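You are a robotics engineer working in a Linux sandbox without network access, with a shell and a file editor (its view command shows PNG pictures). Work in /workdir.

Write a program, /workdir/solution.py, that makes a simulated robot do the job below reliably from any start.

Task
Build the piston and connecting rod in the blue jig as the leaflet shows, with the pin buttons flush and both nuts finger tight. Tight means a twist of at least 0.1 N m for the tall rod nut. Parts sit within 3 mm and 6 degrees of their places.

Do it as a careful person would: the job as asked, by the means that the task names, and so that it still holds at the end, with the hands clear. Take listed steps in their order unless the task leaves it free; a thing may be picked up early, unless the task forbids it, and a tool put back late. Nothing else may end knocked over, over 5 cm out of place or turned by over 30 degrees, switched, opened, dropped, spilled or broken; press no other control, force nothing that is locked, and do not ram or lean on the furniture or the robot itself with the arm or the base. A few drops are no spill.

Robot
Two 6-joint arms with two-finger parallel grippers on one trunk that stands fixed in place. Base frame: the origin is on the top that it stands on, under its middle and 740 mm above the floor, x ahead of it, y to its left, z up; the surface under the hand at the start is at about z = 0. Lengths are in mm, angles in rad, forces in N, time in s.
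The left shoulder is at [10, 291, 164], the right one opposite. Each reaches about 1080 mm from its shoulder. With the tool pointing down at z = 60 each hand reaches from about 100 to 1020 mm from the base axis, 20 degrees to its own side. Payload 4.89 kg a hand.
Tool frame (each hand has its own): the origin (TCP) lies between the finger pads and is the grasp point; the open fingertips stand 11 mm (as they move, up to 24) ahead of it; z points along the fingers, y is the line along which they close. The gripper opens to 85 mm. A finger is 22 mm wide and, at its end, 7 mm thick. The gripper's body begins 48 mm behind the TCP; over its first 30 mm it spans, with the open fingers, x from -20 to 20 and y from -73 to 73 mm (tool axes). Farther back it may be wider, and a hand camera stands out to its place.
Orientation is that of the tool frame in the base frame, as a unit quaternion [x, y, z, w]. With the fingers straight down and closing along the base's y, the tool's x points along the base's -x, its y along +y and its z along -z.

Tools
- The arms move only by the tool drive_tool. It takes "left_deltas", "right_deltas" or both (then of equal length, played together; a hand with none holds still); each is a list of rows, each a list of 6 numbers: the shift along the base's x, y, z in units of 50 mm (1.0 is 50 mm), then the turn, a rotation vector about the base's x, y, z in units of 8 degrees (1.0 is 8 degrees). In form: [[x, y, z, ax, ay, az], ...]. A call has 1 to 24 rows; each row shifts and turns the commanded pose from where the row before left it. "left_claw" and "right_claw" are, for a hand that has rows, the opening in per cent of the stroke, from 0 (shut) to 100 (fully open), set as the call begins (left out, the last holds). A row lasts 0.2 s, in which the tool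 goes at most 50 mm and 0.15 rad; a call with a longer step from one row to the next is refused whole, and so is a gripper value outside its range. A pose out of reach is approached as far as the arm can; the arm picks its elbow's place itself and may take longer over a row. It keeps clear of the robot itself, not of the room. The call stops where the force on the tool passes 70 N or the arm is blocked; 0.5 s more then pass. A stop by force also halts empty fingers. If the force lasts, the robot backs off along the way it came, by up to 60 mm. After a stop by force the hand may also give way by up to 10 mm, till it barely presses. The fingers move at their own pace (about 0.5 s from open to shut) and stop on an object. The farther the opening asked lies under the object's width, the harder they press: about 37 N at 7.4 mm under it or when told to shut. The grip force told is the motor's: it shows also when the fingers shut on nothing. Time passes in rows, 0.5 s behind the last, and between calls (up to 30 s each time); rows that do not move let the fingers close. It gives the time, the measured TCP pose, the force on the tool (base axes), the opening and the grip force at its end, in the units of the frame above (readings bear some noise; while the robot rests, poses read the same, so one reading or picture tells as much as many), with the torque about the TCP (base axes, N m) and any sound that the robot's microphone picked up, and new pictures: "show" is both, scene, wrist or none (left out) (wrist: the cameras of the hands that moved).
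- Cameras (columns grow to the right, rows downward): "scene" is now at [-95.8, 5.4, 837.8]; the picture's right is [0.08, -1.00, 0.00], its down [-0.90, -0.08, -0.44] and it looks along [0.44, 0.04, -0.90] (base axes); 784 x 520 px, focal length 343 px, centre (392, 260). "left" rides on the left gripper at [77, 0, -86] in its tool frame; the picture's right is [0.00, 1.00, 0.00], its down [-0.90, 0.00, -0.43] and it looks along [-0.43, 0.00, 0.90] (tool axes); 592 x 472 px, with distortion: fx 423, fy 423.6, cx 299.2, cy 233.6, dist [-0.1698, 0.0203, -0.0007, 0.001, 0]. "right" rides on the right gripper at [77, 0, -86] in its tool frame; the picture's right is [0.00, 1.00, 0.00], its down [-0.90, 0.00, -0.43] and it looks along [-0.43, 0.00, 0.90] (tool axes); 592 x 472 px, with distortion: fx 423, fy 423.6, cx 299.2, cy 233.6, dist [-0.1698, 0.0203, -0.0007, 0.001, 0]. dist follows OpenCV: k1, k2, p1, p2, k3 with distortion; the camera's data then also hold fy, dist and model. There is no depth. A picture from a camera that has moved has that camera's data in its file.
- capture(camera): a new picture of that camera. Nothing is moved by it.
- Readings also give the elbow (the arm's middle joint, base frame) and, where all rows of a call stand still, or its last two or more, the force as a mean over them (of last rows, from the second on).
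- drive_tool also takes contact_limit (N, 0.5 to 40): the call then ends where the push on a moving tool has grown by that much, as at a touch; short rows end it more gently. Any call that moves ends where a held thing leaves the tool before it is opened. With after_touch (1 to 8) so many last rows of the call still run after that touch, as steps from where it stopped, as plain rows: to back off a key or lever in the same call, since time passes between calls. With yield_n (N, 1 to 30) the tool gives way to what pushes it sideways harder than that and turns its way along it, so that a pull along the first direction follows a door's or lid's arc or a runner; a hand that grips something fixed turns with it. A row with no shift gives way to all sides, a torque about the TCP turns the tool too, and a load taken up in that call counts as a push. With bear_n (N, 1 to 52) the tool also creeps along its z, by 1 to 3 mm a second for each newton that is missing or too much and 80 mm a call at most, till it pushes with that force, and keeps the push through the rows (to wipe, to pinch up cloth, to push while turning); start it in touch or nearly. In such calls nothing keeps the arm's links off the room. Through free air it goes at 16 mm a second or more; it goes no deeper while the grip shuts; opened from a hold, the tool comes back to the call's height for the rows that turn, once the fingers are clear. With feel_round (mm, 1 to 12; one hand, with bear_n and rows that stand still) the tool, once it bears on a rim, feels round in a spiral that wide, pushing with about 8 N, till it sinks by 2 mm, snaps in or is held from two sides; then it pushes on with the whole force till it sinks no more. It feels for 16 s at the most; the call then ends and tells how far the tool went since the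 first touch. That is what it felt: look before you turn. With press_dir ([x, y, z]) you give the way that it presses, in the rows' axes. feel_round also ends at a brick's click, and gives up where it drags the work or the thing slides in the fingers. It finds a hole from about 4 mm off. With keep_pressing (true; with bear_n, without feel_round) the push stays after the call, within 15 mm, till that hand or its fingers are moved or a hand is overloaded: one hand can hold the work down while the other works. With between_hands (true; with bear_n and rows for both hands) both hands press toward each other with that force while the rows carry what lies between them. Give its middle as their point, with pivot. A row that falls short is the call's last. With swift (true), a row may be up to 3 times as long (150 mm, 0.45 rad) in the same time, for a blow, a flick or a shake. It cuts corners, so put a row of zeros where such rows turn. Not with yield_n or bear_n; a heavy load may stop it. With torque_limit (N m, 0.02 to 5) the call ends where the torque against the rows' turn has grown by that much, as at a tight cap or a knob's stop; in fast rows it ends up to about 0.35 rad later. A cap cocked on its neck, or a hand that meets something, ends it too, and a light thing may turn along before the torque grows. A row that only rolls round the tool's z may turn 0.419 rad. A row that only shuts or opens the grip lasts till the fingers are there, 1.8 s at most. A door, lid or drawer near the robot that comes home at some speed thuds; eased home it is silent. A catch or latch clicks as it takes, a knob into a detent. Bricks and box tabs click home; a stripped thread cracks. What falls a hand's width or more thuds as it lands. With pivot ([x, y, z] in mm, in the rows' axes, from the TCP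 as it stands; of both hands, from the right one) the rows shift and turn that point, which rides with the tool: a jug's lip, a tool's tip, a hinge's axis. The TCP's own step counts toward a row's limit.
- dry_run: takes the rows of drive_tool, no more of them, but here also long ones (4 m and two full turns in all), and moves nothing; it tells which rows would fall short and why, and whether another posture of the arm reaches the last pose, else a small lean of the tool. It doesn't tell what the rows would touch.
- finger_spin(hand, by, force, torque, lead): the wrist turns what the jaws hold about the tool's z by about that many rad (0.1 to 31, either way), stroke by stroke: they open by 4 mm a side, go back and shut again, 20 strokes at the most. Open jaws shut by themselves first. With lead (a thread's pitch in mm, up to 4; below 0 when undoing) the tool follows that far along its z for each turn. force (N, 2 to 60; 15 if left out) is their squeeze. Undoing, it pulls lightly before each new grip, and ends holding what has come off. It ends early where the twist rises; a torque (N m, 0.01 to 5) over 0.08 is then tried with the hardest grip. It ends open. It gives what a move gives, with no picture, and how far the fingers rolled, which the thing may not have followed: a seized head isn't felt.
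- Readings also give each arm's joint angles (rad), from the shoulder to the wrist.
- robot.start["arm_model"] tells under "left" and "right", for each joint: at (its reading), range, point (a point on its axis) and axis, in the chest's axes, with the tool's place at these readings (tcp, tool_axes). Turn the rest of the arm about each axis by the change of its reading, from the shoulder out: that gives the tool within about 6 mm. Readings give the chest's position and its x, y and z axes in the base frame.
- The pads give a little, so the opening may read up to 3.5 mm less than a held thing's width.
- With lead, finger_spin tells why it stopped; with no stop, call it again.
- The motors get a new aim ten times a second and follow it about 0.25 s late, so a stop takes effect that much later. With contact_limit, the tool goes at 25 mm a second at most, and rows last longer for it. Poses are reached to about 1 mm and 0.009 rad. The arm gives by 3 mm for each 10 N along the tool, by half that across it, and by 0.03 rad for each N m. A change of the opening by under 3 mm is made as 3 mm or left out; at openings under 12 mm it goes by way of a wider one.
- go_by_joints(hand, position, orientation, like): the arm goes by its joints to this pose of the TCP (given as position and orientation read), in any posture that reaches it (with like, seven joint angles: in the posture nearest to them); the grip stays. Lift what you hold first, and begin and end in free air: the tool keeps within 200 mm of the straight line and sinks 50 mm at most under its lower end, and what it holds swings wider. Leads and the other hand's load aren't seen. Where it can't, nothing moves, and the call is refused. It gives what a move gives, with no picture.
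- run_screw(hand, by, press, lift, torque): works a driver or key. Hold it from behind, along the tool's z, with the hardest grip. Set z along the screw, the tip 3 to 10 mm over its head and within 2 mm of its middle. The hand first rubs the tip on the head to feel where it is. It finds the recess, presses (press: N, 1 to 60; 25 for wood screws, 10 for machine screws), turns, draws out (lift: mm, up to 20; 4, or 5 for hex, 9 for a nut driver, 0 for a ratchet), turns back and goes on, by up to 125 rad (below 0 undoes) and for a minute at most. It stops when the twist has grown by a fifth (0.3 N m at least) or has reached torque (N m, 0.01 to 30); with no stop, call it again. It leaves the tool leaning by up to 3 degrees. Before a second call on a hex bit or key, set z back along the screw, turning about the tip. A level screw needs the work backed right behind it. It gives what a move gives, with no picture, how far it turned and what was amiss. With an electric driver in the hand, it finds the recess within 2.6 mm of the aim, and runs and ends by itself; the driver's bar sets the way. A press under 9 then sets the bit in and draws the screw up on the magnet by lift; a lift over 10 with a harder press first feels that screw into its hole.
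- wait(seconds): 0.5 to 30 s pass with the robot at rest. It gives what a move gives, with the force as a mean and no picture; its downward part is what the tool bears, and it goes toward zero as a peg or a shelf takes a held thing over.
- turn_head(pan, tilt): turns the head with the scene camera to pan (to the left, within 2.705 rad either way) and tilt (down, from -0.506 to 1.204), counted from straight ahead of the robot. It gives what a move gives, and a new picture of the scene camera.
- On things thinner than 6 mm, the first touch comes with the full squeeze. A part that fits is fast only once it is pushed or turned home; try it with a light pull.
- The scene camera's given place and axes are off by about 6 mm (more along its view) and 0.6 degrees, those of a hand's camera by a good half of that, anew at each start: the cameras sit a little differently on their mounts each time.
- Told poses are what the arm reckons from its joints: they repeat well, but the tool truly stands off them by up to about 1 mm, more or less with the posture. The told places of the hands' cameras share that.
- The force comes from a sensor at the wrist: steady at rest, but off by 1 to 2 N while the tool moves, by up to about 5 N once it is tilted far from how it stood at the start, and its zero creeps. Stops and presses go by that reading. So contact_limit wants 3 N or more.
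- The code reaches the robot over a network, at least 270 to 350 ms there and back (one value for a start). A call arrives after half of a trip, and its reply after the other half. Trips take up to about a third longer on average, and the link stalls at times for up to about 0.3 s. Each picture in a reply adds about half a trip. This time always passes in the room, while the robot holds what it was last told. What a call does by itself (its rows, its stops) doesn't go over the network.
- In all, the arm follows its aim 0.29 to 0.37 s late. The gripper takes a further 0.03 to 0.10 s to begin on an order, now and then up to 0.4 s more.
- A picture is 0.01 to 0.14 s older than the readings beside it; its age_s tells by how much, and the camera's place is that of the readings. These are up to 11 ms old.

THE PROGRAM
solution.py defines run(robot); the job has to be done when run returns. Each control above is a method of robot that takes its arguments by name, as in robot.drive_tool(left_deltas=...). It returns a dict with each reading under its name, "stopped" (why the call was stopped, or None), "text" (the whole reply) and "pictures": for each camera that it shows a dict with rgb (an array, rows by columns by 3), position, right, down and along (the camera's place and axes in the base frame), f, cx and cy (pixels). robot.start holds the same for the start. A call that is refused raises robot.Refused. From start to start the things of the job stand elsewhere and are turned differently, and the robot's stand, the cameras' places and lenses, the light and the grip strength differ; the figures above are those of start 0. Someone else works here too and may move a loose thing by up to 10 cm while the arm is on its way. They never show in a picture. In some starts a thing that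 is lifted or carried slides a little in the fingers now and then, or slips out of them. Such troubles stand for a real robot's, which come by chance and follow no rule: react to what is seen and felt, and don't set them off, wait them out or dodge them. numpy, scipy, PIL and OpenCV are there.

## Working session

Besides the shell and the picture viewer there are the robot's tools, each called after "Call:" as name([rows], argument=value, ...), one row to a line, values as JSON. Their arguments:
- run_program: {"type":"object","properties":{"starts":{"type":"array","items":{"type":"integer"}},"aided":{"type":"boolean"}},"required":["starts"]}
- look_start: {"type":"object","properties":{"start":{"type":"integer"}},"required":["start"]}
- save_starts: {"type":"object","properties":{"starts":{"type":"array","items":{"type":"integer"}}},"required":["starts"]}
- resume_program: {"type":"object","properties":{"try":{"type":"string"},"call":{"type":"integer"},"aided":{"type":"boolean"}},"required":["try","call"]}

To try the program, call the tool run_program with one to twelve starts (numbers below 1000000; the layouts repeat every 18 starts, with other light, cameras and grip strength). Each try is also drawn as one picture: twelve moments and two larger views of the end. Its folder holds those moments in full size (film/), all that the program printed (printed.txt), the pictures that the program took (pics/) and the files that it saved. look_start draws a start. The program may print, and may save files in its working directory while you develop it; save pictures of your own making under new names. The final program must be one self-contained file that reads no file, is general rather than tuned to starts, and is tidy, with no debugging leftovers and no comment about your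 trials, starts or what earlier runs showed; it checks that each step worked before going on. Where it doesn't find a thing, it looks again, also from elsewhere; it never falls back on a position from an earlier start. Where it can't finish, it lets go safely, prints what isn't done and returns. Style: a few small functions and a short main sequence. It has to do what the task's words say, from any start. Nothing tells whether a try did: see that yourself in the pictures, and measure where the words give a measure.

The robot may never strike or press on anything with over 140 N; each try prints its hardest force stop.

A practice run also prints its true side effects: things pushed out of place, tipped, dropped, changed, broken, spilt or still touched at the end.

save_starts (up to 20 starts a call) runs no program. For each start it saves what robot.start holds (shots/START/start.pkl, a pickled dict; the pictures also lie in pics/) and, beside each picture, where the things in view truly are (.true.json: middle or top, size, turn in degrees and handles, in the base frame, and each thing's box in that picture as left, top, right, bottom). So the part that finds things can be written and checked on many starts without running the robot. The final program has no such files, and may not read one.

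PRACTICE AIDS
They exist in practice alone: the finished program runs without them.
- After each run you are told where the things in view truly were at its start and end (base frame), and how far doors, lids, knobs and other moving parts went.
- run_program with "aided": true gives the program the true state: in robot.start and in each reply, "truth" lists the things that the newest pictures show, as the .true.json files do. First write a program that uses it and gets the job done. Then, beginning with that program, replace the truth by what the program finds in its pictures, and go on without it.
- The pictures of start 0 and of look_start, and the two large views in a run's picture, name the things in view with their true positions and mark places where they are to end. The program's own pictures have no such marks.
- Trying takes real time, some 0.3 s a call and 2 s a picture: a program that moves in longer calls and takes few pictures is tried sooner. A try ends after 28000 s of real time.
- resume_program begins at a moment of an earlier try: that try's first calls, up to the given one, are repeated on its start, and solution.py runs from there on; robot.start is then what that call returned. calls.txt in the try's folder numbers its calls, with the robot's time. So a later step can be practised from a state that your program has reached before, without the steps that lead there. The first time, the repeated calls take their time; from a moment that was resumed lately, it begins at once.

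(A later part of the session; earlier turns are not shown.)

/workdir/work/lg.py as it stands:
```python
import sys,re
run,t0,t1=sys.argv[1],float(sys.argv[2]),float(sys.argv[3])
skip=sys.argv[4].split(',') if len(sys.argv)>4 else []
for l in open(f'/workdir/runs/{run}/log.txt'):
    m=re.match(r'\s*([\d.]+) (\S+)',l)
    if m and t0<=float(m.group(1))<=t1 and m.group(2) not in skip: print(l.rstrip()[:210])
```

```bash
cd /workdir && python3 work/lg.py 027_start58 934 1240 fault; echo; python3 work/lg.py 027_start59 934 1110 fault; echo;  python3 work/lg.py 027_start71 785 1500 fault | head -90
```

```text
 934.0 pic 74 right ccap(272 -69 169 t0)
 934.0 sighted jig [-0.0 -0.4 0.1 | 0.0 -0.0 0.1] 0.68
 934.0 inspect cap [-0.2 -0.6 0.3 | 1.2 0.0 -0.8] 0.76
 934.0 ===== first nut cpu 195.54 MB 110 282 01:49
 946.5 take first nut right [6.0 10.4 29.5 | 148.4 85.7 -19.5] 27 17.50 (15.0 15.0)
 946.5 pic 75 right
 946.5 confirm first nut [-0.4 -1.2 0.0 | -0.0 -0.0 -0.6] 0.78
 965.6 SOUND ['thud, thud']
 967.0 DROPPED first nut [273.4 -111.4 258.0 | -74.0 150.8 8.6]
 967.0 SETBACK dropped on purpose
 973.0 pic 76 right fnut(260 -205 7 t98)
 973.0 locate first nut [277.4 -94.6 228.1 | 8.2 -0.9 160.5] 0.56
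 980.1 pic 77 right fnut(260 -205 7 t98)
 985.5 pic 78 right fnut(260 -205 7 t98)
 985.5 closely first nut [288.8 -98.2 228.4 | 0.4 -2.0 -96.0] 0.25
 985.5 tumbled [288.9 -92.3 238.2 | 84.0 -71.2 60.1] 0.37
 985.5 locate first nut [241.1 -71.5 176.8 | -5.2 -0.7 -152.4] 0.52
 999.7 pic 79 right fnut(260 -205 7 t98)
1005.2 pic 80 right fnut(260 -205 7 t98)
1005.2 closely first nut [239.8 -70.7 175.4 | 5.7 0.9 -152.8] 0.48
1005.2 tumbled [233.9 -69.4 181.2 | 71.3 59.5 80.6] 0.61
1020.5 take first nut right [8.2 14.1 25.7 | 76.4 -132.3 20.5] 27 17.50 (55.2 30.0)
1020.5 pic 81 right
1020.5 confirm first nut [-1.1 0.2 0.1 | 0.0 0.2 0.0] 0.34
1029.9 SETBACK the fingers missed the first nut
1038.8 pic 82 right fnut(260 -205 7 t98)
1038.8 locate first nut [240.8 -70.1 178.6 | -2.4 4.5 -158.5] 0.65
1050.2 pic 83 right fnut(260 -205 7 t98)
1055.7 pic 84 right fnut(260 -205 7 t98)
1055.7 closely first nut [233.8 -70.0 181.2 | 70.9 60.4 81.5] 0.64
1067.0 take first nut right [8.2 14.1 25.7 | 76.4 -132.3 20.5] 27 17.50 (55.2 30.0)
1067.0 pic 85 right
1067.0 confirm first nut [0.8 -0.1 -0.1 | -0.5 -2.7 -0.3] 0.32
1067.0 SETBACK the first nut is not where it was
1074.6 pic 86 right fnut(260 -205 7 t98)
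1074.6 locate first nut [240.1 -62.4 181.6 | 86.4 -10.6 9.5] 0.66
1086.3 pic 87 right fnut(260 -205 7 t98)
1091.8 pic 88 right fnut(260 -205 7 t98)
1091.8 closely first nut [233.8 -70.2 180.8 | 70.6 61.0 82.1] 0.62
1105.5 take first nut right [8.2 14.1 25.7 | 76.4 -132.3 20.5] 27 17.50 (55.2 30.0)
1105.5 pic 89 right
1105.5 confirm first nut [2.6 -0.5 0.2 | -0.3 -1.5 -0.2] 0.36
1116.7 SETBACK the fingers missed the first nut
1125.1 pic 90 right fnut(260 -205 7 t98)
1125.1 locate first nut [241.1 -73.3 178.3 | 0.0 0.0 -149.6] 0.59
1136.1 pic 91 right fnut(260 -205 7 t98)
1141.5 pic 92 right fnut(260 -205 7 t98)
1141.5 closely first nut [233.7 -70.2 180.7 | 71.1 60.0 81.1] 0.61
1152.4 take first nut right [8.2 14.1 25.7 | 76.4 -132.3 20.5] 27 17.50 (55.2 30.0)
1152.4 pic 93 right
1152.4 confirm first nut [-0.8 0.4 -1.3 | 0.1 0.6 0.1] 0.37
1159.5 SETBACK the fingers missed the first nut
1168.0 pic 94 right fnut(260 -205 7 t98)
1168.0 locate first nut [240.5 -70.8 177.9 | -0.3 3.5 -61.0] 0.62
1179.0 pic 95 right fnut(260 -205 7 t98)
1184.4 pic 96 right fnut(260 -205 7 t98)
1184.4 closely first nut [230.6 -70.7 181.3 | 73.1 61.1 78.2] 0.51
1184.4 tumbled [233.5 -74.1 179.5 | 54.8 70.2 54.6] 0.58
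1197.6 take first nut right [4.2 15.7 25.7 | 93.9 -122.4 25.2] 28.40 87 (55.8 30.0)
1197.6 pic 97 right
1197.6 confirm first nut [-0.8 0.2 -0.1 | 0.1 0.5 0.0] 0.20
1197.6 SETBACK the first nut is not where it was
1205.2 pic 98 right fnut(260 -205 7 t98)
1205.2 locate first nut [239.5 -81.6 181.6 | -13.0 -120.3 -126.3] 0.68
1216.4 pic 99 right fnut(260 -205 7 t98)
1221.8 pic 100 right fnut(260 -205 7 t98)
1221.8 closely first nut [230.5 -70.6 180.8 | 73.7 59.8 76.9] 0.50
1221.8 tumbled [248.4 -70.2 183.8 | -65.5 -82.6 60.1] 0.51
1234.7 take first nut right [4.2 15.7 25.7 | 93.9 -122.4 25.2] 28.40 87 (55.8 30.0)
1234.7 pic 101 right
1234.7 confirm first nut [0.8 -0.0 -0.5 | -0.5 -2.7 -0.2] 0.25
1234.7 SETBACK the first nut is not where it was

 934.8 pic 65 left ccap(172 -21 169 t0)
 934.8 sighted jig [0.1 -0.4 0.0 | -0.0 0.0 0.1] 0.68
 934.8 inspect cap [-0.3 -0.4 0.1 | -1.0 -0.1 -1.2] 0.56
 934.8 ===== first nut cpu 176.31 MB 110 279 01:50
 955.2 take first nut left [-3.5 -6.1 32.0 | -90.0 155.9 0.0] 27 17.50 (0.00 0.00)
 955.2 pic 66 left
 955.2 confirm first nut [0.6 1.1 0.0 | -0.0 -0.0 6.9] 0.80
 971.1 SOUND ['thud']
 972.5 DROPPED first nut [125.2 -71.0 259.9 | 90.2 -155.7 0.2]
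 972.5 SETBACK dropped on purpose
 978.6 pic 67 left fnut(122 -135 7 t98)
 978.6 locate first nut [139.8 -20.8 178.3 | 0.0 0.0 -150.1] 0.49
 985.1 pic 68 left fnut(122 -135 7 t98)
 990.6 pic 69 left fnut(122 -135 7 t98)
 990.6 closely first nut [144.3 -20.2 178.7 | 3.1 -1.1 -149.7] 0.41
 990.6 tumbled [132.9 -20.1 182.6 | 70.9 57.4 83.3] 0.57
1005.5 take first nut left [8.2 14.1 25.7 | 139.3 80.4 -37.3] 27 17.50 (52.8 30.0)
1005.5 pic 70 left
1005.5 confirm first nut [-0.4 -0.8 5.4 | -0.1 -0.6 -0.1] 0.34
1016.1 SETBACK the fingers missed the first nut
1024.3 pic 71 left fnut(122 -135 7 t98)
1024.3 locate first nut [138.7 -18.7 182.8 | 75.2 58.9 81.5] 0.63
1028.7 pic 72 left fnut(122 -135 7 t98)
1034.1 pic 73 left fnut(122 -135 7 t98)
1034.1 closely first nut [138.9 -20.5 182.4 | 67.8 63.8 89.8] 0.45
1034.1 tumbled [155.1 -20.8 176.8 | 58.7 -66.8 -64.9] 0.54
1050.4 take first nut left [8.2 14.1 25.7 | 139.3 80.4 -37.3] 27 17.50 (52.8 30.0)
1050.4 pic 74 left
1050.4 confirm first nut [2.1 -0.7 1.7 | -0.7 -3.2 -0.5] 0.48
1057.5 SETBACK the fingers missed the first nut
1065.2 pic 75 left fnut(122 -135 7 t98)
1065.2 locate first nut [139.6 -18.4 182.4 | 71.8 55.5 81.3] 0.59
1070.0 pic 76 left fnut(122 -135 7 t98)
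1075.6 pic 77 left fnut(122 -135 7 t98)
1075.6 closely first nut [140.2 -19.3 181.4 | 68.9 55.2 90.2] 0.50
1075.6 tumbled [143.9 -16.7 181.3 | 73.9 -67.6 58.3] 0.51
1092.0 take first nut left [8.2 14.1 25.7 | 139.3 80.4 -37.3] 27 17.50 (48.4 30.0)
1092.0 pic 78 left
1092.0 confirm first nut [0.6 -0.2 0.2 | 0.1 0.3 0.1] 0.43
1099.3 SETBACK the fingers missed the first nut
1106.9 pic 79 left fnut(122 -135 7 t98)
1106.9 locate first nut [139.6 -18.4 182.2 | 76.0 56.9 82.3] 0.61

 785.4 pic 53 right piston -2 t0 on pin -4 t9 button -22 t90 button 15 t90
 785.4 brass 2.62
 785.4 ===== second nut cpu 161.37 MB 114 280 01:47
 807.3 take second nut right [-0.7 -1.3 33.1 | 148.4 85.7 -19.5] 27 17.50 (15.0 15.0)
 807.3 pic 54 right
 807.3 confirm second nut [-2.7 7.7 -0.0 | -0.0 -0.0 -0.1] 0.11
 807.3 SETBACK the second nut is not where it was
 814.8 pic 55 right snut(222 -370 8 t0)
 814.8 locate second nut [223.0 -372.3 0.0 | -0.0 -0.0 53.0] 0.69
 819.8 pic 56 right snut(222 -370 8 t0)
 826.0 pic 57 right snut(222 -370 8 t0)
 826.0 closely second nut [223.1 -371.9 0.0 | -0.0 0.0 10.0] 0.78
 841.6 take second nut right [5.3 -0.0 31.3 | -178.5 0.0 23.5] 27 10.50 (15.0 15.0)
 841.6 pic 58 right
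 841.6 confirm second nut [-1.3 0.1 0.0 | -0.0 0.0 0.7] 0.71
 861.4 SOUND ['thud']
 862.7 DROPPED second nut [319.3 -267.5 259.4 | -5.0 -166.4 7.5]
 862.7 SETBACK dropped on purpose
 868.1 pic 59 right snut(202 -311 8 t93)
 868.1 locate second nut [200.0 -314.5 0.0 | -0.0 -0.0 25.3] 0.47
 873.5 pic 60 right snut(202 -311 8 t93)
 879.0 pic 61 right snut(202 -311 8 t93)
 879.0 closely second nut [196.7 -315.1 8.3 | 60.4 83.1 78.7] 0.50
 879.0 tumbled [196.5 -314.5 9.4 | -10.4 90.8 15.8] 0.75
 913.3 take second nut left [-22.7 6.1 4.5 | 119.3 -15.7 119.3] 28.40 96 (11.5 17.0)
 913.3 pic 62 left
 913.3 confirm second nut [0.1 0.4 -1.0 | -0.4 0.0 -0.0] 0.64
 933.7 pic 63 left TRUE-belief (-0.32 2.0 -1.7) tilt 100 yaw 38.00
 933.7 in hand second nut (0.22 0.22 -0.63 0.17 -0.00 0.10) -> (0.27 0.05 -0.43) 0.55
 941.2 pic 64 left snut(410 -10 7 t98)
 941.2 inspect second nut [0.4 0.4 0.1 | -0.4 -0.1 -0.1] 0.80
 954.1 take second nut left [-17.1 9.9 26.3 | 35.2 131.2 -14.6] 29 73.50 (52.7 45.0)
 954.1 pic 65 left
 954.1 confirm second nut [-0.4 -0.6 0.2 | -0.6 0.3 -0.1] 0.72
 961.6 SETBACK the fingers missed the second nut
 970.2 pic 66 left snut(384 21 8 t98)
 970.2 locate second nut [332.0 41.0 19.4 | 96.6 -1.1 -1.6] 0.57
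 975.6 pic 67 left snut(384 21 8 t98)
 982.8 pic 68 left snut(384 21 8 t98)
 982.8 closely second nut [331.5 30.6 11.2 | 0.0 -0.0 39.8] 0.27
 982.8 tumbled [322.6 30.6 19.7 | -59.6 70.8 -64.6] 0.37
 982.8 locate second nut [388.8 26.3 8.6 | 95.9 -23.4 -20.4] 0.62
 996.2 pic 69 left snut(384 21 8 t98)
1003.1 pic 70 left snut(384 21 8 t98)
1003.1 closely second nut [388.9 26.2 8.6 | 95.6 -25.0 -21.7] 0.60
1034.7 take second nut left [0.0 23.6 3.7 | 58.1 58.1 -75.7] 29 69 (7.0 7.0)
1034.7 pic 71 left
1034.7 confirm second nut [-0.0 0.2 1.0 | 0.0 0.0 -0.0] 0.65
1052.6 pic 72 left TRUE-belief (-0.06 2.0 -0.06) tilt 98 yaw -161.00
1052.6 in hand second nut (-0.22 -0.20 0.01 -0.15 0.23 0.02) -> (-0.10 0.05 0.35) 0.61
1063.6 pic 73 left snut(150 -150 8 t98)
1063.6 inspect second nut [1.5 0.6 0.5 | 0.5 -1.2 -0.0] 0.58
1097.0 take second nut left [0.0 23.6 3.7 | 58.1 -58.1 75.7] 29 69 (6.5 7.0)
1097.0 pic 74 left
1097.0 confirm second nut [0.2 -0.2 -0.9 | 0.0 -1.7 0.3] 0.71
1114.2 pic 75 left TRUE-belief (-0.89 0.74 -0.30) tilt 98 yaw -95.00
1114.2 in hand second nut (-0.34 0.62 -0.10 0.32 0.15 -0.02) -> (0.02 0.04 1.2) 0.52
1122.6 pic 76 left snut(410 -10 8 t98)
1122.6 inspect second nut [0.5 -0.2 0.5 | 0.4 -0.9 0.1] 0.76
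1134.6 take second nut left [0.0 19.8 26.3 | 100.8 100.8 -41.8] 29 73.50 (53.4 45.0)
1134.6 pic 77 left
1134.6 confirm second nut [-0.1 0.0 0.1 | 0.0 -0.9 0.1] 0.74
1144.0 SETBACK the fingers missed the second nut
1152.7 pic 78 left snut(413 36 7 t98)
1152.7 locate second nut [332.1 41.1 19.5 | 96.7 -0.8 -1.5] 0.60
1157.3 pic 79 left snut(413 36 7 t98)
1164.4 pic 80 left snut(413 36 7 t98)
1164.4 closely second nut [330.5 31.7 10.7 | 0.0 0.0 52.9] 0.27
1164.4 tumbled [322.4 31.9 21.3 | 58.9 72.8 62.4] 0.36
1164.4 locate second nut [406.8 32.3 8.6 | 63.9 90.1 78.3] 0.56
1176.8 pic 81 left snut(413 36 7 t98)
1182.5 pic 82 left snut(413 36 7 t98)
1182.5 closely second nut [406.6 32.4 8.6 | 64.5 89.4 77.7] 0.61
1210.2 take second nut left [0.0 23.6 3.7 | 58.1 -58.1 75.7] 29 69 (7.0 7.0)
1210.2 pic 83 left
1210.2 confirm second nut [0.4 -0.1 -0.7 | -0.0 -0.2 0.0] 0.61
1233.3 pic 84 left TRUE-belief (-0.27 0.43 0.52) tilt 98 yaw -153.00
1233.3 in hand second nut (0.09 0.17 -0.51 0.81 0.31 0.09) -> (0.15 0.09 -0.13) 0.61
1241.9 pic 85 left snut(410 -11 7 t98)
1241.9 inspect second nut [0.1 -0.0 0.3 | -0.2 0.8 -0.1] 0.48
1254.0 take second nut left [0.0 19.8 26.3 | 100.8 100.8 -41.8] 29 73.50 (52.8 45.0)
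1254.0 pic 86 left
1254.0 confirm second nut [-0.7 0.1 0.5 | 0.0 0.7 -0.1] 0.54
1263.2 STOP left [420.8 -29.5 40.9 | -63.8 -113.8 -32.1] stopped in row 1 (left hand): the held thing left the tool; the commanded pose is now the measured one
1263.2 SETBACK the left arm did not get there (stopped in row 1 (left hand): the held thing left the tool; the commanded pose is now the measured o)
1270.7 pic 87 left snut(377 3 8 t180)
1270.7 locate second nut [377.8 2.1 15.4 | -179.3 15.5 0.0] 0.68
1274.8 pic 88 left snut(377 3 8 t180)
1280.5 pic 89 left snut(377 3 8 t180)
1280.5 closely second nut [377.8 2.0 15.4 | 128.5 126.0 -0.0] 0.56
```

```bash
cd /workdir && for r in 58 59 56 57 71; do echo "== $r"; grep -E "=====|button -?[0-9]+ t|brass|press|thread" runs/027_start$r/log.txt | awk '$1>500' | sed -E 's/ cpu.*//; s/\[[^]]*\]//' | cut -c1-130 | tail -22; done
```

```text
== 58
 609.7 brass 1.62
 629.6 press 1 5.50  -1.02 (1.3 -4.1 1.4) False BORE pis -2.2 pin -1.2
 670.9 thread (-0.50 -0.10 0.50) (0.90 -1.3 0.20) BORE pis -2.2 pin -1.2 but -24.2
 689.5 press -1 0  0.35 (-0.40 0.90 1.7) True BORE pis -0.2 pin 0.8 but -18.2
 695.5 pic 57 left piston -0 t0 on pin 1 t8 button -18 t90
 695.5 brass 2.72
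 716.4 press -1 0  -0.65 (-1.2 5.7 2.2) False BORE pis -0.2 pin 1.8 but -17.2
 750.6 thread (0.80 -0.20 1.2) (-0.80 2.7 1.8) BORE pis -0.2 pin 2.8 but -16.2 but 23.8
 768.6 press 1 0  2.43 (1.7 -1.3 -0.10) True BORE pis -1.2 pin -0.2 but -19.2 but 18.8
 770.1 press 1 0  -0.27 (1.2 -11.3 2.4) False BORE pis -2.2 pin -2.2 but -21.2 but 15.8
 776.3 pic 61 left piston -2 t0 on pin -3 t8 button -22 t90 button 15 t90
 776.3 brass 2.86
 778.2 pic 62 right piston -2 t0 on pin -3 t8 button -22 t90 button 15 t90
 778.2 brass 2.75
 778.2 ===== lower shell
 799.5 pic 63 right piston -2 t0 on pin -3 t8 button -22 t90
 825.1 ===== gauge
 833.8 pic 66 right piston -2 t0 on pin -4 t9 button -22 t90
 861.1 ===== upper shell
 876.2 pic 69 right piston -2 t0 on pin -4 t7 button -22 t90
 902.2 ===== cap
 934.0 ===== first nut
== 59
 535.6 pic 35 left piston -1 t0 on pin 1 t4 button -18 t88 button 124 t74
 535.6 brass 3.36
 537.7 pic 36 right piston -1 t0 on pin 1 t4 button -18 t88 button 124 t74
 537.7 brass 0.95
 549.8 brass 0.96
 568.4 brass 2.36
 593.1 press -1 0  -0.99 (-0.30 6.5 0.30) False BORE pis -0.3 pin 1.7 but -16.3
 632.7 thread (0.00 -0.50 0.20) (-0.20 1.1 -1.9) BORE pis -1.3 pin 2.7 but -16.3 but 21.7
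 652.5 press 1 0  3.89 (0.40 -1.6 0.90) True BORE pis -1.3 pin 0.7 but -17.3 but 19.7
 654.3 press 1 0  0.89 (2.4 -12.9 1.8) False BORE pis -1.3 pin -1.3 but -20.3 but 16.7
 660.4 pic 43 left piston -2 t0 on pin -5 t6 button -26 t98 button 14 t89
 660.4 brass 2.63
 662.3 pic 44 right piston -2 t0 on pin -5 t6 button -26 t98 button 14 t89
 662.3 brass 2.89
 662.3 ===== lower shell
 681.1 pic 45 right piston -2 t0 on pin -5 t6 button -26 t98
 708.2 ===== gauge
 717.0 pic 48 right piston -2 t0 on pin -5 t6 button -26 t99
 742.2 ===== upper shell
 756.0 pic 51 right piston -2 t0 on pin -5 t6 button -26 t99
 785.6 ===== cap
 934.8 ===== first nut
== 56
 546.3 pic 38 left piston -0 t0 on pin -0 t2 button -18 t90
 583.6 ===== gauge
 596.7 pic 41 left piston -0 t0 on pin -0 t2 button -18 t90
 623.1 ===== upper shell
 640.3 pic 44 left piston -0 t0 on pin -0 t2 button -18 t90
 676.2 ===== cap
 708.0 ===== first nut
 884.0 ===== pressing the shaken buttons back
 900.9 press -1 0  -0.97 (-0.30 -1.0 -0.20) True BORE pis 0.6 pin 2.6 but -16.4
 912.0 press 1 0  1.34 (0.00 1.8 0.50) True BORE pis -0.4 pin 0.6 but -18.4
 918.0 pic 55 right piston -0 t0 on pin 1 t0 button -18 t89
 918.0 brass 3.07
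 919.9 pic 56 left piston -0 t0 on pin 1 t0 button -18 t89 button 20 t90
 919.9 brass 2.56
 919.9 ===== second nut
1069.6 ===== pressing the buttons flush
1087.1 press -1 0  -0.87 (-0.10 -1.9 0.20) True BORE pis 0.6 pin 2.6 but -16.4
1101.5 press 1 0  1.14 (0.10 2.0 1.4) True BORE pis -0.4 pin 0.6 but -18.4
1107.8 pic 62 right piston -0 t0 on pin 1 t1 button -18 t89
1107.8 brass 3.15
1109.6 pic 63 left piston -0 t0 on pin 1 t1 button -18 t89 button 20 t90
1109.6 brass 2.54
== 57
 718.7 pic 48 right piston -1 t0 on pin -3 t8 button -22 t90
 747.8 ===== upper shell
 768.0 pic 52 right piston -1 t0 on pin -3 t8 button -22 t90
 802.4 ===== cap
 894.2 ===== first nut
1138.2 ===== pressing the shaken buttons back
1154.9 press -1 0  -1.12 (1.0 3.6 2.6) False BORE pis 1.4 pin 2.4 but -15.6
1165.8 press 1 0  3.20 (0.90 -2.2 2.3) True BORE pis 0.4 pin 2.4 but -16.6
1167.6 press 1 0  -0.00 (0.70 -11.4 2.2) False BORE pis -0.6 pin -0.6 but -19.6
1173.8 pic 71 left piston -1 t0 on pin -3 t8 button -21 t90
1173.8 brass 3.29
1175.5 pic 72 right piston -1 t0 on pin -3 t8 button -21 t90 button 16 t90
1175.5 brass 2.94
1175.5 ===== second nut
1323.1 ===== pressing the buttons flush
1339.9 press -1 0  -1.52 (1.1 4.1 2.4) False BORE pis 1.4 pin 2.4 but -15.6
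1352.0 press 1 0  3.30 (1.0 -2.3 2.2) True BORE pis 0.4 pin 1.4 but -16.6
1353.8 press 1 0  -0.10 (1.0 -12.6 3.2) False BORE pis -0.6 pin -0.6 but -19.6
1360.4 pic 78 left piston -1 t0 on pin -3 t14 button -21 t90
1360.4 brass 2.99
1362.2 pic 79 right piston -1 t0 on pin -3 t14 button -21 t90 button 16 t90
1362.2 brass 3.11
== 71
 509.8 ===== upper shell
 528.4 pic 41 right piston -2 t0 on pin -2 t12 button -21 t90
 553.1 ===== cap
 592.1 ===== first nut
 740.2 ===== pressing the shaken buttons back
 760.9 press -1 0  -0.09 (-1.5 2.0 -1.3) True BORE pis -0.1 pin 1.9 but -17.1
 775.2 press 1 0  2.71 (0.50 -1.1 -0.30) True BORE pis -1.1 pin -0.1 but -19.1
 776.8 press 1 0  -0.49 (-0.40 -11.7 -0.30) False BORE pis -2.1 pin -3.1 but -21.1
 783.3 pic 52 left piston -2 t0 on pin -4 t9 button -22 t90
 783.3 brass 2.68
 785.4 pic 53 right piston -2 t0 on pin -4 t9 button -22 t90 button 15 t90
 785.4 brass 2.62
 785.4 ===== second nut
```

```bash
cd /workdir && export OMP_NUM_THREADS=1 OPENBLAS_NUM_THREADS=1; (python3 work/fake.py 0 1 2 3 4 5 6 7 8 > /tmp/f1.txt 2>&1 &) ; python3 work/fake.py 9 10 11 12 13 14 15 16 17 > /tmp/f2.txt 2>&1; sleep 20; cat /tmp/f1.txt /tmp/f2.txt | sed -E 's/piston:[^ ]* [^ ]* [^ ]* //; s/(lower|upper) :[^ ]* [^ ]* [^ ]* //g; s/gauge:[^ ]* [^ ]* [^ ]* //'
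```

```text
Still running in the background as job /tmp/bash_jobs.1000/a083a770feb0 (pid 10762).
```

```bash
cd /workdir; ps aux | grep -E "fake|python" | grep -v grep | head; cat /tmp/f1.txt /tmp/f2.txt | sed -E 's/piston:[^ ]* [^ ]* [^ ]* //; s/(lower|upper) :[^ ]* [^ ]* [^ ]* //g; s/gauge:[^ ]* [^ ]* [^ ]* //'
```

```text
0 cpu 64 sim 651 rod:l c0 t0/0 pin:l c7 t0/0 1butto:l c8 t32/8 2butto:r c8 t12/7 cap:r c25 t15/15 1nut:r c17 t15/15 2nut:r c17 t0/0
Stopped, as it would not come right. Not done: pin buttons, lower shell, gauge, upper shell, cap, first nut, pressing the shaken buttons back, second nut, pressing the buttons flush.
1 cpu 274 sim 409 rod:r c0 t0/0 pin:r c7 t30/0 1butto:l c8 t34/2 1butto:l c28 t2/2 1butto:l c28 t2/2 1butto:l c28 t2/2 1butto:l c28 t2/2 1butto:l c28 t2/2 1butto:l c28 t2/2 1butto:l c28 t2/2 1butto:l c28 t2/2 1butto:l c28 t2/2 1butto:l c28 t2/2 1butto:l c28 t2/2 it would not come right
2 cpu 65 sim 673 rod:r c0 t0/0 pin:r c7 t0/0 1butto:r c8 t32/7 2butto:l c8 t12/8 cap:l c18 t15/15 1nut:l c17 t0/0 2nut:l c7 t0/0
3 cpu 46 sim 663 rod:r c0 t0/0 pin:r c7 t0/0 1butto:l c8 t32/7 2butto:r c8 t32/8 cap:r c0 t0/0 1nut:r c17 t29/30 2nut:r c17 t0/0
4 cpu 71 sim 669 rod:r c0 t0/0 pin:l c7 t0/0 1butto:l c8 t12/7 2butto:r c8 t12/8 cap:r c12 t15/15 1nut:r c17 t0/0 2nut:r c17 t15/15
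5 cpu 64 sim 700 rod:r c0 t0/0 pin:r c7 t0/0 1butto:l c8 t32/8 2butto:r c8 t32/7 cap:r c20 t0/0 cap:r c24 t45/45 cap:r c0 t0/0 1nut:r c17 t30/30 2nut:r c17 t0/0
6 cpu 72 sim 683 rod:r c0 t0/0 pin:r c7 t0/0 1butto:l c8 t30/24 1butto:l c8 t9/8 2butto:r c8 t12/7 cap:l c18 t0/0 1nut:r c7 t0/0 2nut:r c17 t0/0
7 cpu 99 sim 641 rod:r c0 t0/0 pin:r c7 t0/0 1butto:l c8 t32/8 2butto:r c8 t12/7 cap:r c18 t10/0 1nut:r c96 t30/30 2nut:r c7 t0/0
8 cpu 51 sim 613 rod:l c0 t0/0 pin:l c7 t0/0 1butto:l c8 t12/8 2butto:r c8 t32/7 cap:r c18 t0/0 1nut:r c17 t0/0 2nut:r c17 t2/0
9 cpu 54 sim 639 rod:r c0 t0/0 pin:l c7 t0/0 1butto:l c8 t12/7 2butto:r c8 t32/8 cap:r c0 t1/0 1nut:r c17 t0/0 2nut:l c17 t0/0
10 cpu 59 sim 624 rod:l c0 t0/0 pin:l c7 t0/0 1butto:l c8 t11/7 2butto:r c8 t12/8 cap:r c18 t0/0 1nut:r c17 t0/0 2nut:r c10 t15/15
11 cpu 60 sim 676 rod:r c0 t0/0 pin:r c7 t0/0 1butto:l c8 t32/8 2butto:r c8 t12/7 cap:r c18 t8/0 1nut:r c7 t0/0 2nut:l c17 t15/15
12 cpu 61 sim 689 rod:l c0 t0/0 pin:l c27 t0/0 1butto:l c8 t32/8 2butto:r c8 t32/7 cap:r c18 t0/0 1nut:r c17 t0/0 2nut:r c76 t8/8 2nut:r c73 t53/45 2nut:r c17 t0/0
13 cpu 64 sim 646 rod:l c0 t0/0 pin:l c27 t0/0 1butto:l c8 t12/8 2butto:r c8 t12/7 cap:r c18 t0/0 1nut:l c17 t0/0 2nut:l c7 t0/0
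14 cpu 73 sim 690 rod:l c0 t0/0 pin:l c7 t0/0 1butto:l c8 t12/7 2butto:r c8 t32/8 cap:r c20 t15/15 cap:r c24 t45/45 cap:r c0 t0/0 1nut:r c17 t0/0 2nut:r c17 t15/15
15 cpu 87 sim 707 rod:l c0 t0/0 pin:l c7 t0/0 1butto:l c8 t32/7 2butto:r c8 t32/8 cap:r c0 t2/0 1nut:r c87 t15/15 2nut:l c69 t8/8 2nut:l c69 t7/7 2nut:l c73 t53/45 2nut:l c17 t0/0
16 cpu 55 sim 630 rod:l c0 t0/0 pin:l c7 t0/0 1butto:l c8 t12/7 2butto:r c8 t12/8 cap:r c8 t30/30 1nut:r c17 t30/30 2nut:r c17 t0/0
17 cpu 73 sim 655 rod:r c0 t0/0 pin:r c7 t0/0 1butto:l c8 t32/8 2butto:r c8 t12/7 cap:r c18 t1/0 1nut:r c17 t0/0 2nut:r c7 t15/15
```

```bash
cd /workdir && tail -5 runs/027_start70/moves.txt | cut -c1-220; grep -h "left the tool" runs/02[2-7]*/moves.txt | cut -c1-200; grep -h "left the tool" -B0 runs/02[2-7]*/log.txt | wc -l; for r in runs/026* runs/027*; do echo -n "$r: "; grep -cE "STOP.*left the tool|slipped out" $r/log.txt | tr '\n' ' '; grep "in hand" $r/log.txt | awk '{for(i=1;i<=NF;i++) if($i=="->"){z=$(i+3); gsub(/\)/,"",z); if(z<-2) printf "%s%s:%s ", $4,$5,z}}'; echo; done
```

```text
1106.4 left n1 [153.1 154.2 19.6 | 89.7 -156.1 -0.9] miss (-0.38 -0.52 0.39 0.00 -0.11 -0.17) F (0.20 -0.70 0.30) w 85.2   BORE pis -1.5 pin -1.5 but -20.5
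1107.5 left n1 [153.1 154.3 19.6 | 89.7 -156.1 -0.9] miss (-0.38 -0.42 0.39 0.00 -0.11 -0.17) F (0.40 -0.50 0.10) w 85.2   BORE pis -1.5 pin -1.5 but -20.5
1109.5 left n1 [152.9 154.4 19.7 | 89.7 -156.1 -0.9] miss (-0.39 -0.11 0.29 0.00 -0.05 -0.08) F (0.20 -0.50 0.10) w 74.4   BORE pis -1.5 pin -1.5 but -20.5
1111.2 left n4 [153.4 155.1 34.0 | 90.3 -155.7 -0.9] miss (-0.08 0.38 -0.21 0.01 -0.11 0.35) F (0.40 0.00 -1.4) w 74.4 {'contact_limit': 20}  BORE pis -1.5 pin -1.5 but -20.5
1113.5 left n2 [153.9 154.6 109.8 | 90.2 -155.5 -1.1] miss (0.42 -0.12 -0.19 -0.01 0.15 0.35) F (0.60 -0.90 -0.10) w 34.4  stopped in row 2 (left hand): the held thing left the tool;  BORE pis -1.5 pin -1.5 but -20.5
 476.9 right n13 [298.5 -49.4 228.0 | -78.4 158.0 8.3] miss (120.7 51.3 145.3 -8.1 6.2 -36.7) F (0.70 -0.60 0.60) w 0.0  stopped in row 4 (right hand): the held thing left the tool; the commanded pose
 254.0 left n3 [271.7 -68.0 240.4 | 177.2 30.0 -1.6] miss (-0.30 -0.30 -2.0 -0.13 0.09 0.00) F (-0.10 0.70 -0.30) w 0.0  stopped in row 3 (left hand): the held thing left the tool;  
 647.5 right n24 [352.6 -295.2 259.7 | 150.9 97.9 -0.2] miss (17.8 -113.7 -0.29 -0.13 -0.15 -120.5) F (-0.30 -0.90 -0.30) w 0.0  stopped in row 9 (right hand): the held thing left the tool; BORE pis -
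 797.5 right n4 [178.2 20.4 43.0 | 178.7 0.5 13.1] miss (-0.00 -0.53 -3.4 -0.24 -0.12 -0.19) F (0.40 -0.10 -0.10) w 0.0 {'contact_limit': 20} stopped in row 4 (right hand): the held thing left the too
 446.2 left n13 [396.9 -21.6 51.2 | 88.9 154.0 -2.3] miss (-0.00 0.35 -0.35 -0.21 0.11 -0.01) F (0.30 -0.10 0.10) w 0.0  stopped in row 13 (left hand): the held thing left the tool; BORE pis 0.9 pin -
 835.1 right n6 [417.0 -157.8 191.6 | 164.4 73.0 0.0] miss (-0.32 0.06 -68.4 -0.10 -0.05 0.17) F (-0.10 0.60 -0.40) w 0.0  stopped in row 5 (right hand): the held thing left the tool; BORE pis -0.6 pi
 934.1 right n16 [286.4 -167.5 258.1 | 114.5 -107.5 30.4] miss (52.6 -113.7 33.2 0.43 -0.01 -26.4) F (-0.40 1.6 -1.4) w 0.0  stopped in row 11 (right hand): the held thing left the tool BORE pis -0.6 
 651.3 right n15 [271.8 -20.3 217.3 | -0.4 179.4 0.0] miss (0.06 0.08 33.8 -0.20 -0.19 0.19) F (-0.20 0.50 0.50) w 0.0 {'contact_limit': 7} stopped in row 7 (right hand): the held thing left the tool;
 739.3 right n12 [280.2 -96.1 259.7 | 121.0 100.8 -32.6] miss (8.5 -72.8 41.5 -0.20 -0.02 -10.4) F (0.40 0.00 -1.4) w 0.0  stopped in row 9 (right hand): the held thing left the tool; BORE pis -1.5 pi
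 783.1 right n16 [155.1 140.5 222.5 | -83.2 -144.0 -11.1] miss (-0.35 -0.06 162.9 0.24 0.26 -0.05) F (-0.50 -0.20 1.2) w 0.0  stopped in row 13 (right hand): the held thing left the tool BORE pis -1.5
1113.5 left n2 [153.9 154.6 109.8 | 90.2 -155.5 -1.1] miss (0.42 -0.12 -0.19 -0.01 0.15 0.35) F (0.60 -0.90 -0.10) w 34.4  stopped in row 2 (left hand): the held thing left the tool;  BORE pis -1.5 pi
1263.2 left n5 [420.8 -29.5 40.9 | -63.8 -113.8 -32.1] miss (-0.38 -0.48 -219.1 0.20 -0.10 -0.17) F (-0.70 0.80 -0.40) w 0.0  stopped in row 1 (left hand): the held thing left the tool;  BORE pis -2.1
38
runs/026_start39: 0 piston(-0.31:-0.52 rod(-0.00:-0.48 firstbutton:-1.7 firstbutton:-1.1 firstbutton:-0.72 firstbutton:-1.5 firstbutton:-0.49 
runs/026_start40: 1 piston(-0.43:-0.26 
runs/026_start42: 0 piston(-0.48:-0.84 rod(-0.00:-0.13 firstbutton:-0.07 firstbutton:-0.62 firstbutton:-0.95 firstbutton:-0.61 firstbutton:-0.39 
runs/026_start43: 0 rod(0.03:-0.72 
runs/026_start45: 1 rod(0.00:-0.24 firstbutton:-0.36 lowershell:-0.43 gauge(0.85:-1.8 
runs/026_start47: 0 rod(-0.01:-1.9 pin(0.02:-1.1 secondbutton:-1.4 lowershell:-1.2 gauge(-1.0:-1.9 cap(0.78:-1.2 firstnut:-1.0 secondnut:-1.7 
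runs/026_start48: 0 piston(0.85:-0.07 rod(-0.03:-1.3 firstbutton:-0.34 firstbutton:-0.37 firstbutton:-0.93 firstbutton:-0.03 firstbutton:-0.95 
runs/026_start50: 0 piston(0.32:-0.84 rod(0.01:-0.81 pin(0.07:-0.32 secondbutton:-1.8 lowershell:-0.41 gauge(-0.95:-1.9 cap(-0.03:-0.75 
runs/026_start51: 0 piston(0.20:-0.32 firstbutton:-0.14 secondbutton:-0.13 cap(0.02:-0.99 firstnut:-0.29 secondnut:-1.1 secondnut:-0.32 secondnut:-0.28 
runs/027_start54: 0 piston(0.71:-1.3 firstbutton:-0.35 secondbutton:-1.6 
runs/027_start55: 1 piston(-0.18:-0.27 rod(0.02:-0.85 pin(0.03:-0.01 
runs/027_start56: 0 rod(0.00:-0.96 pin(0.09:-1.8 uppershell:-1.5 secondnut:-0.89 
runs/027_start57: 2 rod(0.01:-0.59 pin(-0.02:-1.2 secondbutton:-1.2 cap(-0.01:-0.16 
runs/027_start58: 0 firstbutton:-0.99 secondbutton:-1.0 lowershell:-0.17 gauge(0.38:-0.34 uppershell:-0.29 cap(0.07:-0.89 
runs/027_start59: 0 piston(1.00:-0.41 rod(-0.01:-1.7 pin(0.01:-0.91 firstbutton:-0.34 secondbutton:-1.1 lowershell:-0.98 uppershell:-0.13 cap(-0.41:-0.26 cap(0.80:-1.2 
runs/027_start61: 0 rod(-0.04:-0.71 
runs/027_start62: 0 
runs/027_start64: 0 piston(-0.41:-0.88 rod(0.08:-0.53 secondbutton:-1.9 
runs/027_start67: 0 piston(-0.60:-0.92 firstbutton:-0.81 
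runs/027_start70: 4 piston(-0.56:-0.71 firstbutton:-0.56 secondbutton:-0.20 cap(0.21:-0.98 cap(0.52:-0.37 cap(0.18:-0.52 
runs/027_start71: 1 piston(-0.12:-0.60 rod(0.03:-1.3 pin(0.02:-0.42 firstbutton:-0.27 secondbutton:-0.58 secondnut:-0.43 secondnut:-0.13 
```

```bash
cd /workdir && python3 work/lg.py 027_start55 324 850 fault | cut -c1-170 | head -60; cat work/sub.py; cat src/build.sh
```

```text
 324.3 ===== pin buttons cpu 105.70 MB 105 279 01:34
 341.5 SETBACK the first button cannot be taken
 374.6 pic 27 right fbutton(151 -317 38 t94)
 374.6 locate first button [146.7 -324.5 37.7 | 3.9 -0.9 -24.9] 0.64
 382.5 pic 28 right fbutton(151 -317 38 t94)
 390.3 pic 29 right fbutton(151 -317 38 t94)
 390.3 closely first button [147.6 -324.8 38.9 | 0.2 0.0 -16.5] 0.69
 390.3 brass 1.91
 429.9 take first button left [10.6 1.0 18.4 | -110.9 -123.4 54.7] 28 8.50 (36.8 2.5)
 429.9 pic 30 left
 446.2 STOP left [396.9 -21.6 51.2 | 88.9 154.0 -2.3] stopped in row 13 (left hand): the held thing left the tool; the commanded pose is now the measured one
 446.2 SETBACK the left arm did not get there (stopped in row 13 (left hand): the held thing left the tool; the commanded pose is now the measured )
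 453.8 pic 31 left fbutton(387 4 38 t97)
 453.8 locate first button [433.4 10.9 0.0 | 90.0 -0.1 -0.1] 0.43
 458.4 pic 32 left fbutton(387 4 38 t97)
 464.0 pic 33 left fbutton(387 4 38 t97)
 464.0 closely first button [434.3 12.4 0.0 | 89.7 8.1 8.1] 0.25
 464.0 tumbled [426.8 6.8 8.0 | -64.4 -88.4 -62.6] 0.32
 464.0 brass 1.05
 464.0 brass 1.07
 464.0 locate first button [379.9 12.8 0.0 | 90.0 0.9 0.9] 0.29
 478.7 pic 34 left fbutton(387 4 38 t97)
 484.2 pic 35 left fbutton(387 4 38 t97)
 484.2 closely first button [390.6 12.7 0.0 | 69.7 68.7 68.7] 0.28
 484.2 tumbled [397.2 12.5 3.4 | 6.3 67.3 128.2] 0.36
 484.2 brass 1.03
 484.2 brass 1.49
 484.2 locate first button [388.7 -5.8 30.9 | 23.9 -26.0 12.7] 0.29
 503.8 pic 36 left fbutton(387 4 38 t97)
 509.3 pic 37 left fbutton(387 4 38 t97)
 509.3 closely first button [388.5 12.1 0.4 | -3.8 123.0 129.6] 0.35
 509.3 tumbled [393.3 13.9 3.8 | 33.7 -10.0 102.6] 0.39
 509.3 brass 1.05
 509.3 brass 1.40
 519.1 pic 38 left fbutton(387 4 38 t97)
 522.4 pic 39 left fbutton(387 4 38 t97)
 525.7 pic 40 left fbutton(387 4 38 t97)
 529.2 pic 41 left fbutton(387 4 38 t97)
 529.2 locate first button [235.3 -80.3 11.1 | 90.0 0.0 0.0] 0.36
 541.5 pic 42 left fbutton(387 4 38 t97)
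 549.1 pic 43 left fbutton(387 4 38 t97)
 549.1 closely first button [233.7 -82.2 10.7 | 89.7 7.9 7.9] 0.26
 549.1 tumbled [243.9 -81.3 20.1 | 59.2 -83.8 83.1] 0.35
 549.1 brass 0.92
 549.1 brass 0.90
 549.1 locate first button [231.5 22.5 10.6 | 90.0 -0.6 -0.6] 0.32
 571.3 pic 44 left fbutton(387 4 38 t97)
 578.7 pic 45 left fbutton(387 4 38 t97)
 578.7 closely first button [234.3 21.0 10.8 | 90.0 -0.4 -0.4] 0.25
 578.7 tumbled [244.0 22.3 19.2 | -80.2 52.1 58.4] 0.36
 578.7 brass 0.92
 578.7 brass 1.01
 578.7 locate first button [388.8 -6.1 31.4 | 18.6 -27.6 11.7] 0.31
 594.5 pic 46 left fbutton(387 4 38 t97)
 600.1 pic 47 left fbutton(387 4 38 t97)
 600.1 closely first button [392.7 12.1 0.0 | 90.0 0.6 0.6] 0.30
 600.1 tumbled [395.4 14.8 -1.5 | 5.6 71.9 131.3] 0.38
 600.1 brass 1.04
 600.1 brass 1.41
 609.7 pic 48 left fbutton(387 4 38 t97)
def sub(path, a, b, n=1):
    path='/workdir/src/'+path if not path.startswith(('/','work')) else path
    s=open(path).read(); assert s.count(a)>=1, (path,a); assert n==0 or s.count(a)==n,(path,a,s.count(a)); open(path,'w').write(s.replace(a,b))
#!/bin/sh
# usage: build.sh dev [state.pkl to resume from] | final
cd /workdir/src
if [ "$1" = final ]; then cat [1-9]*.py | grep -v '# dev$' > ../solution.py
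else cat [1-9]*.py dev.py > ../solution.py
  [ -n "$2" ] && python3 -c "print('RESUME =', repr(open('/workdir/$2','rb').read()))" >> ../solution.py
fi
cd ..; python3 -c "import solution" && wc -l solution.py
```

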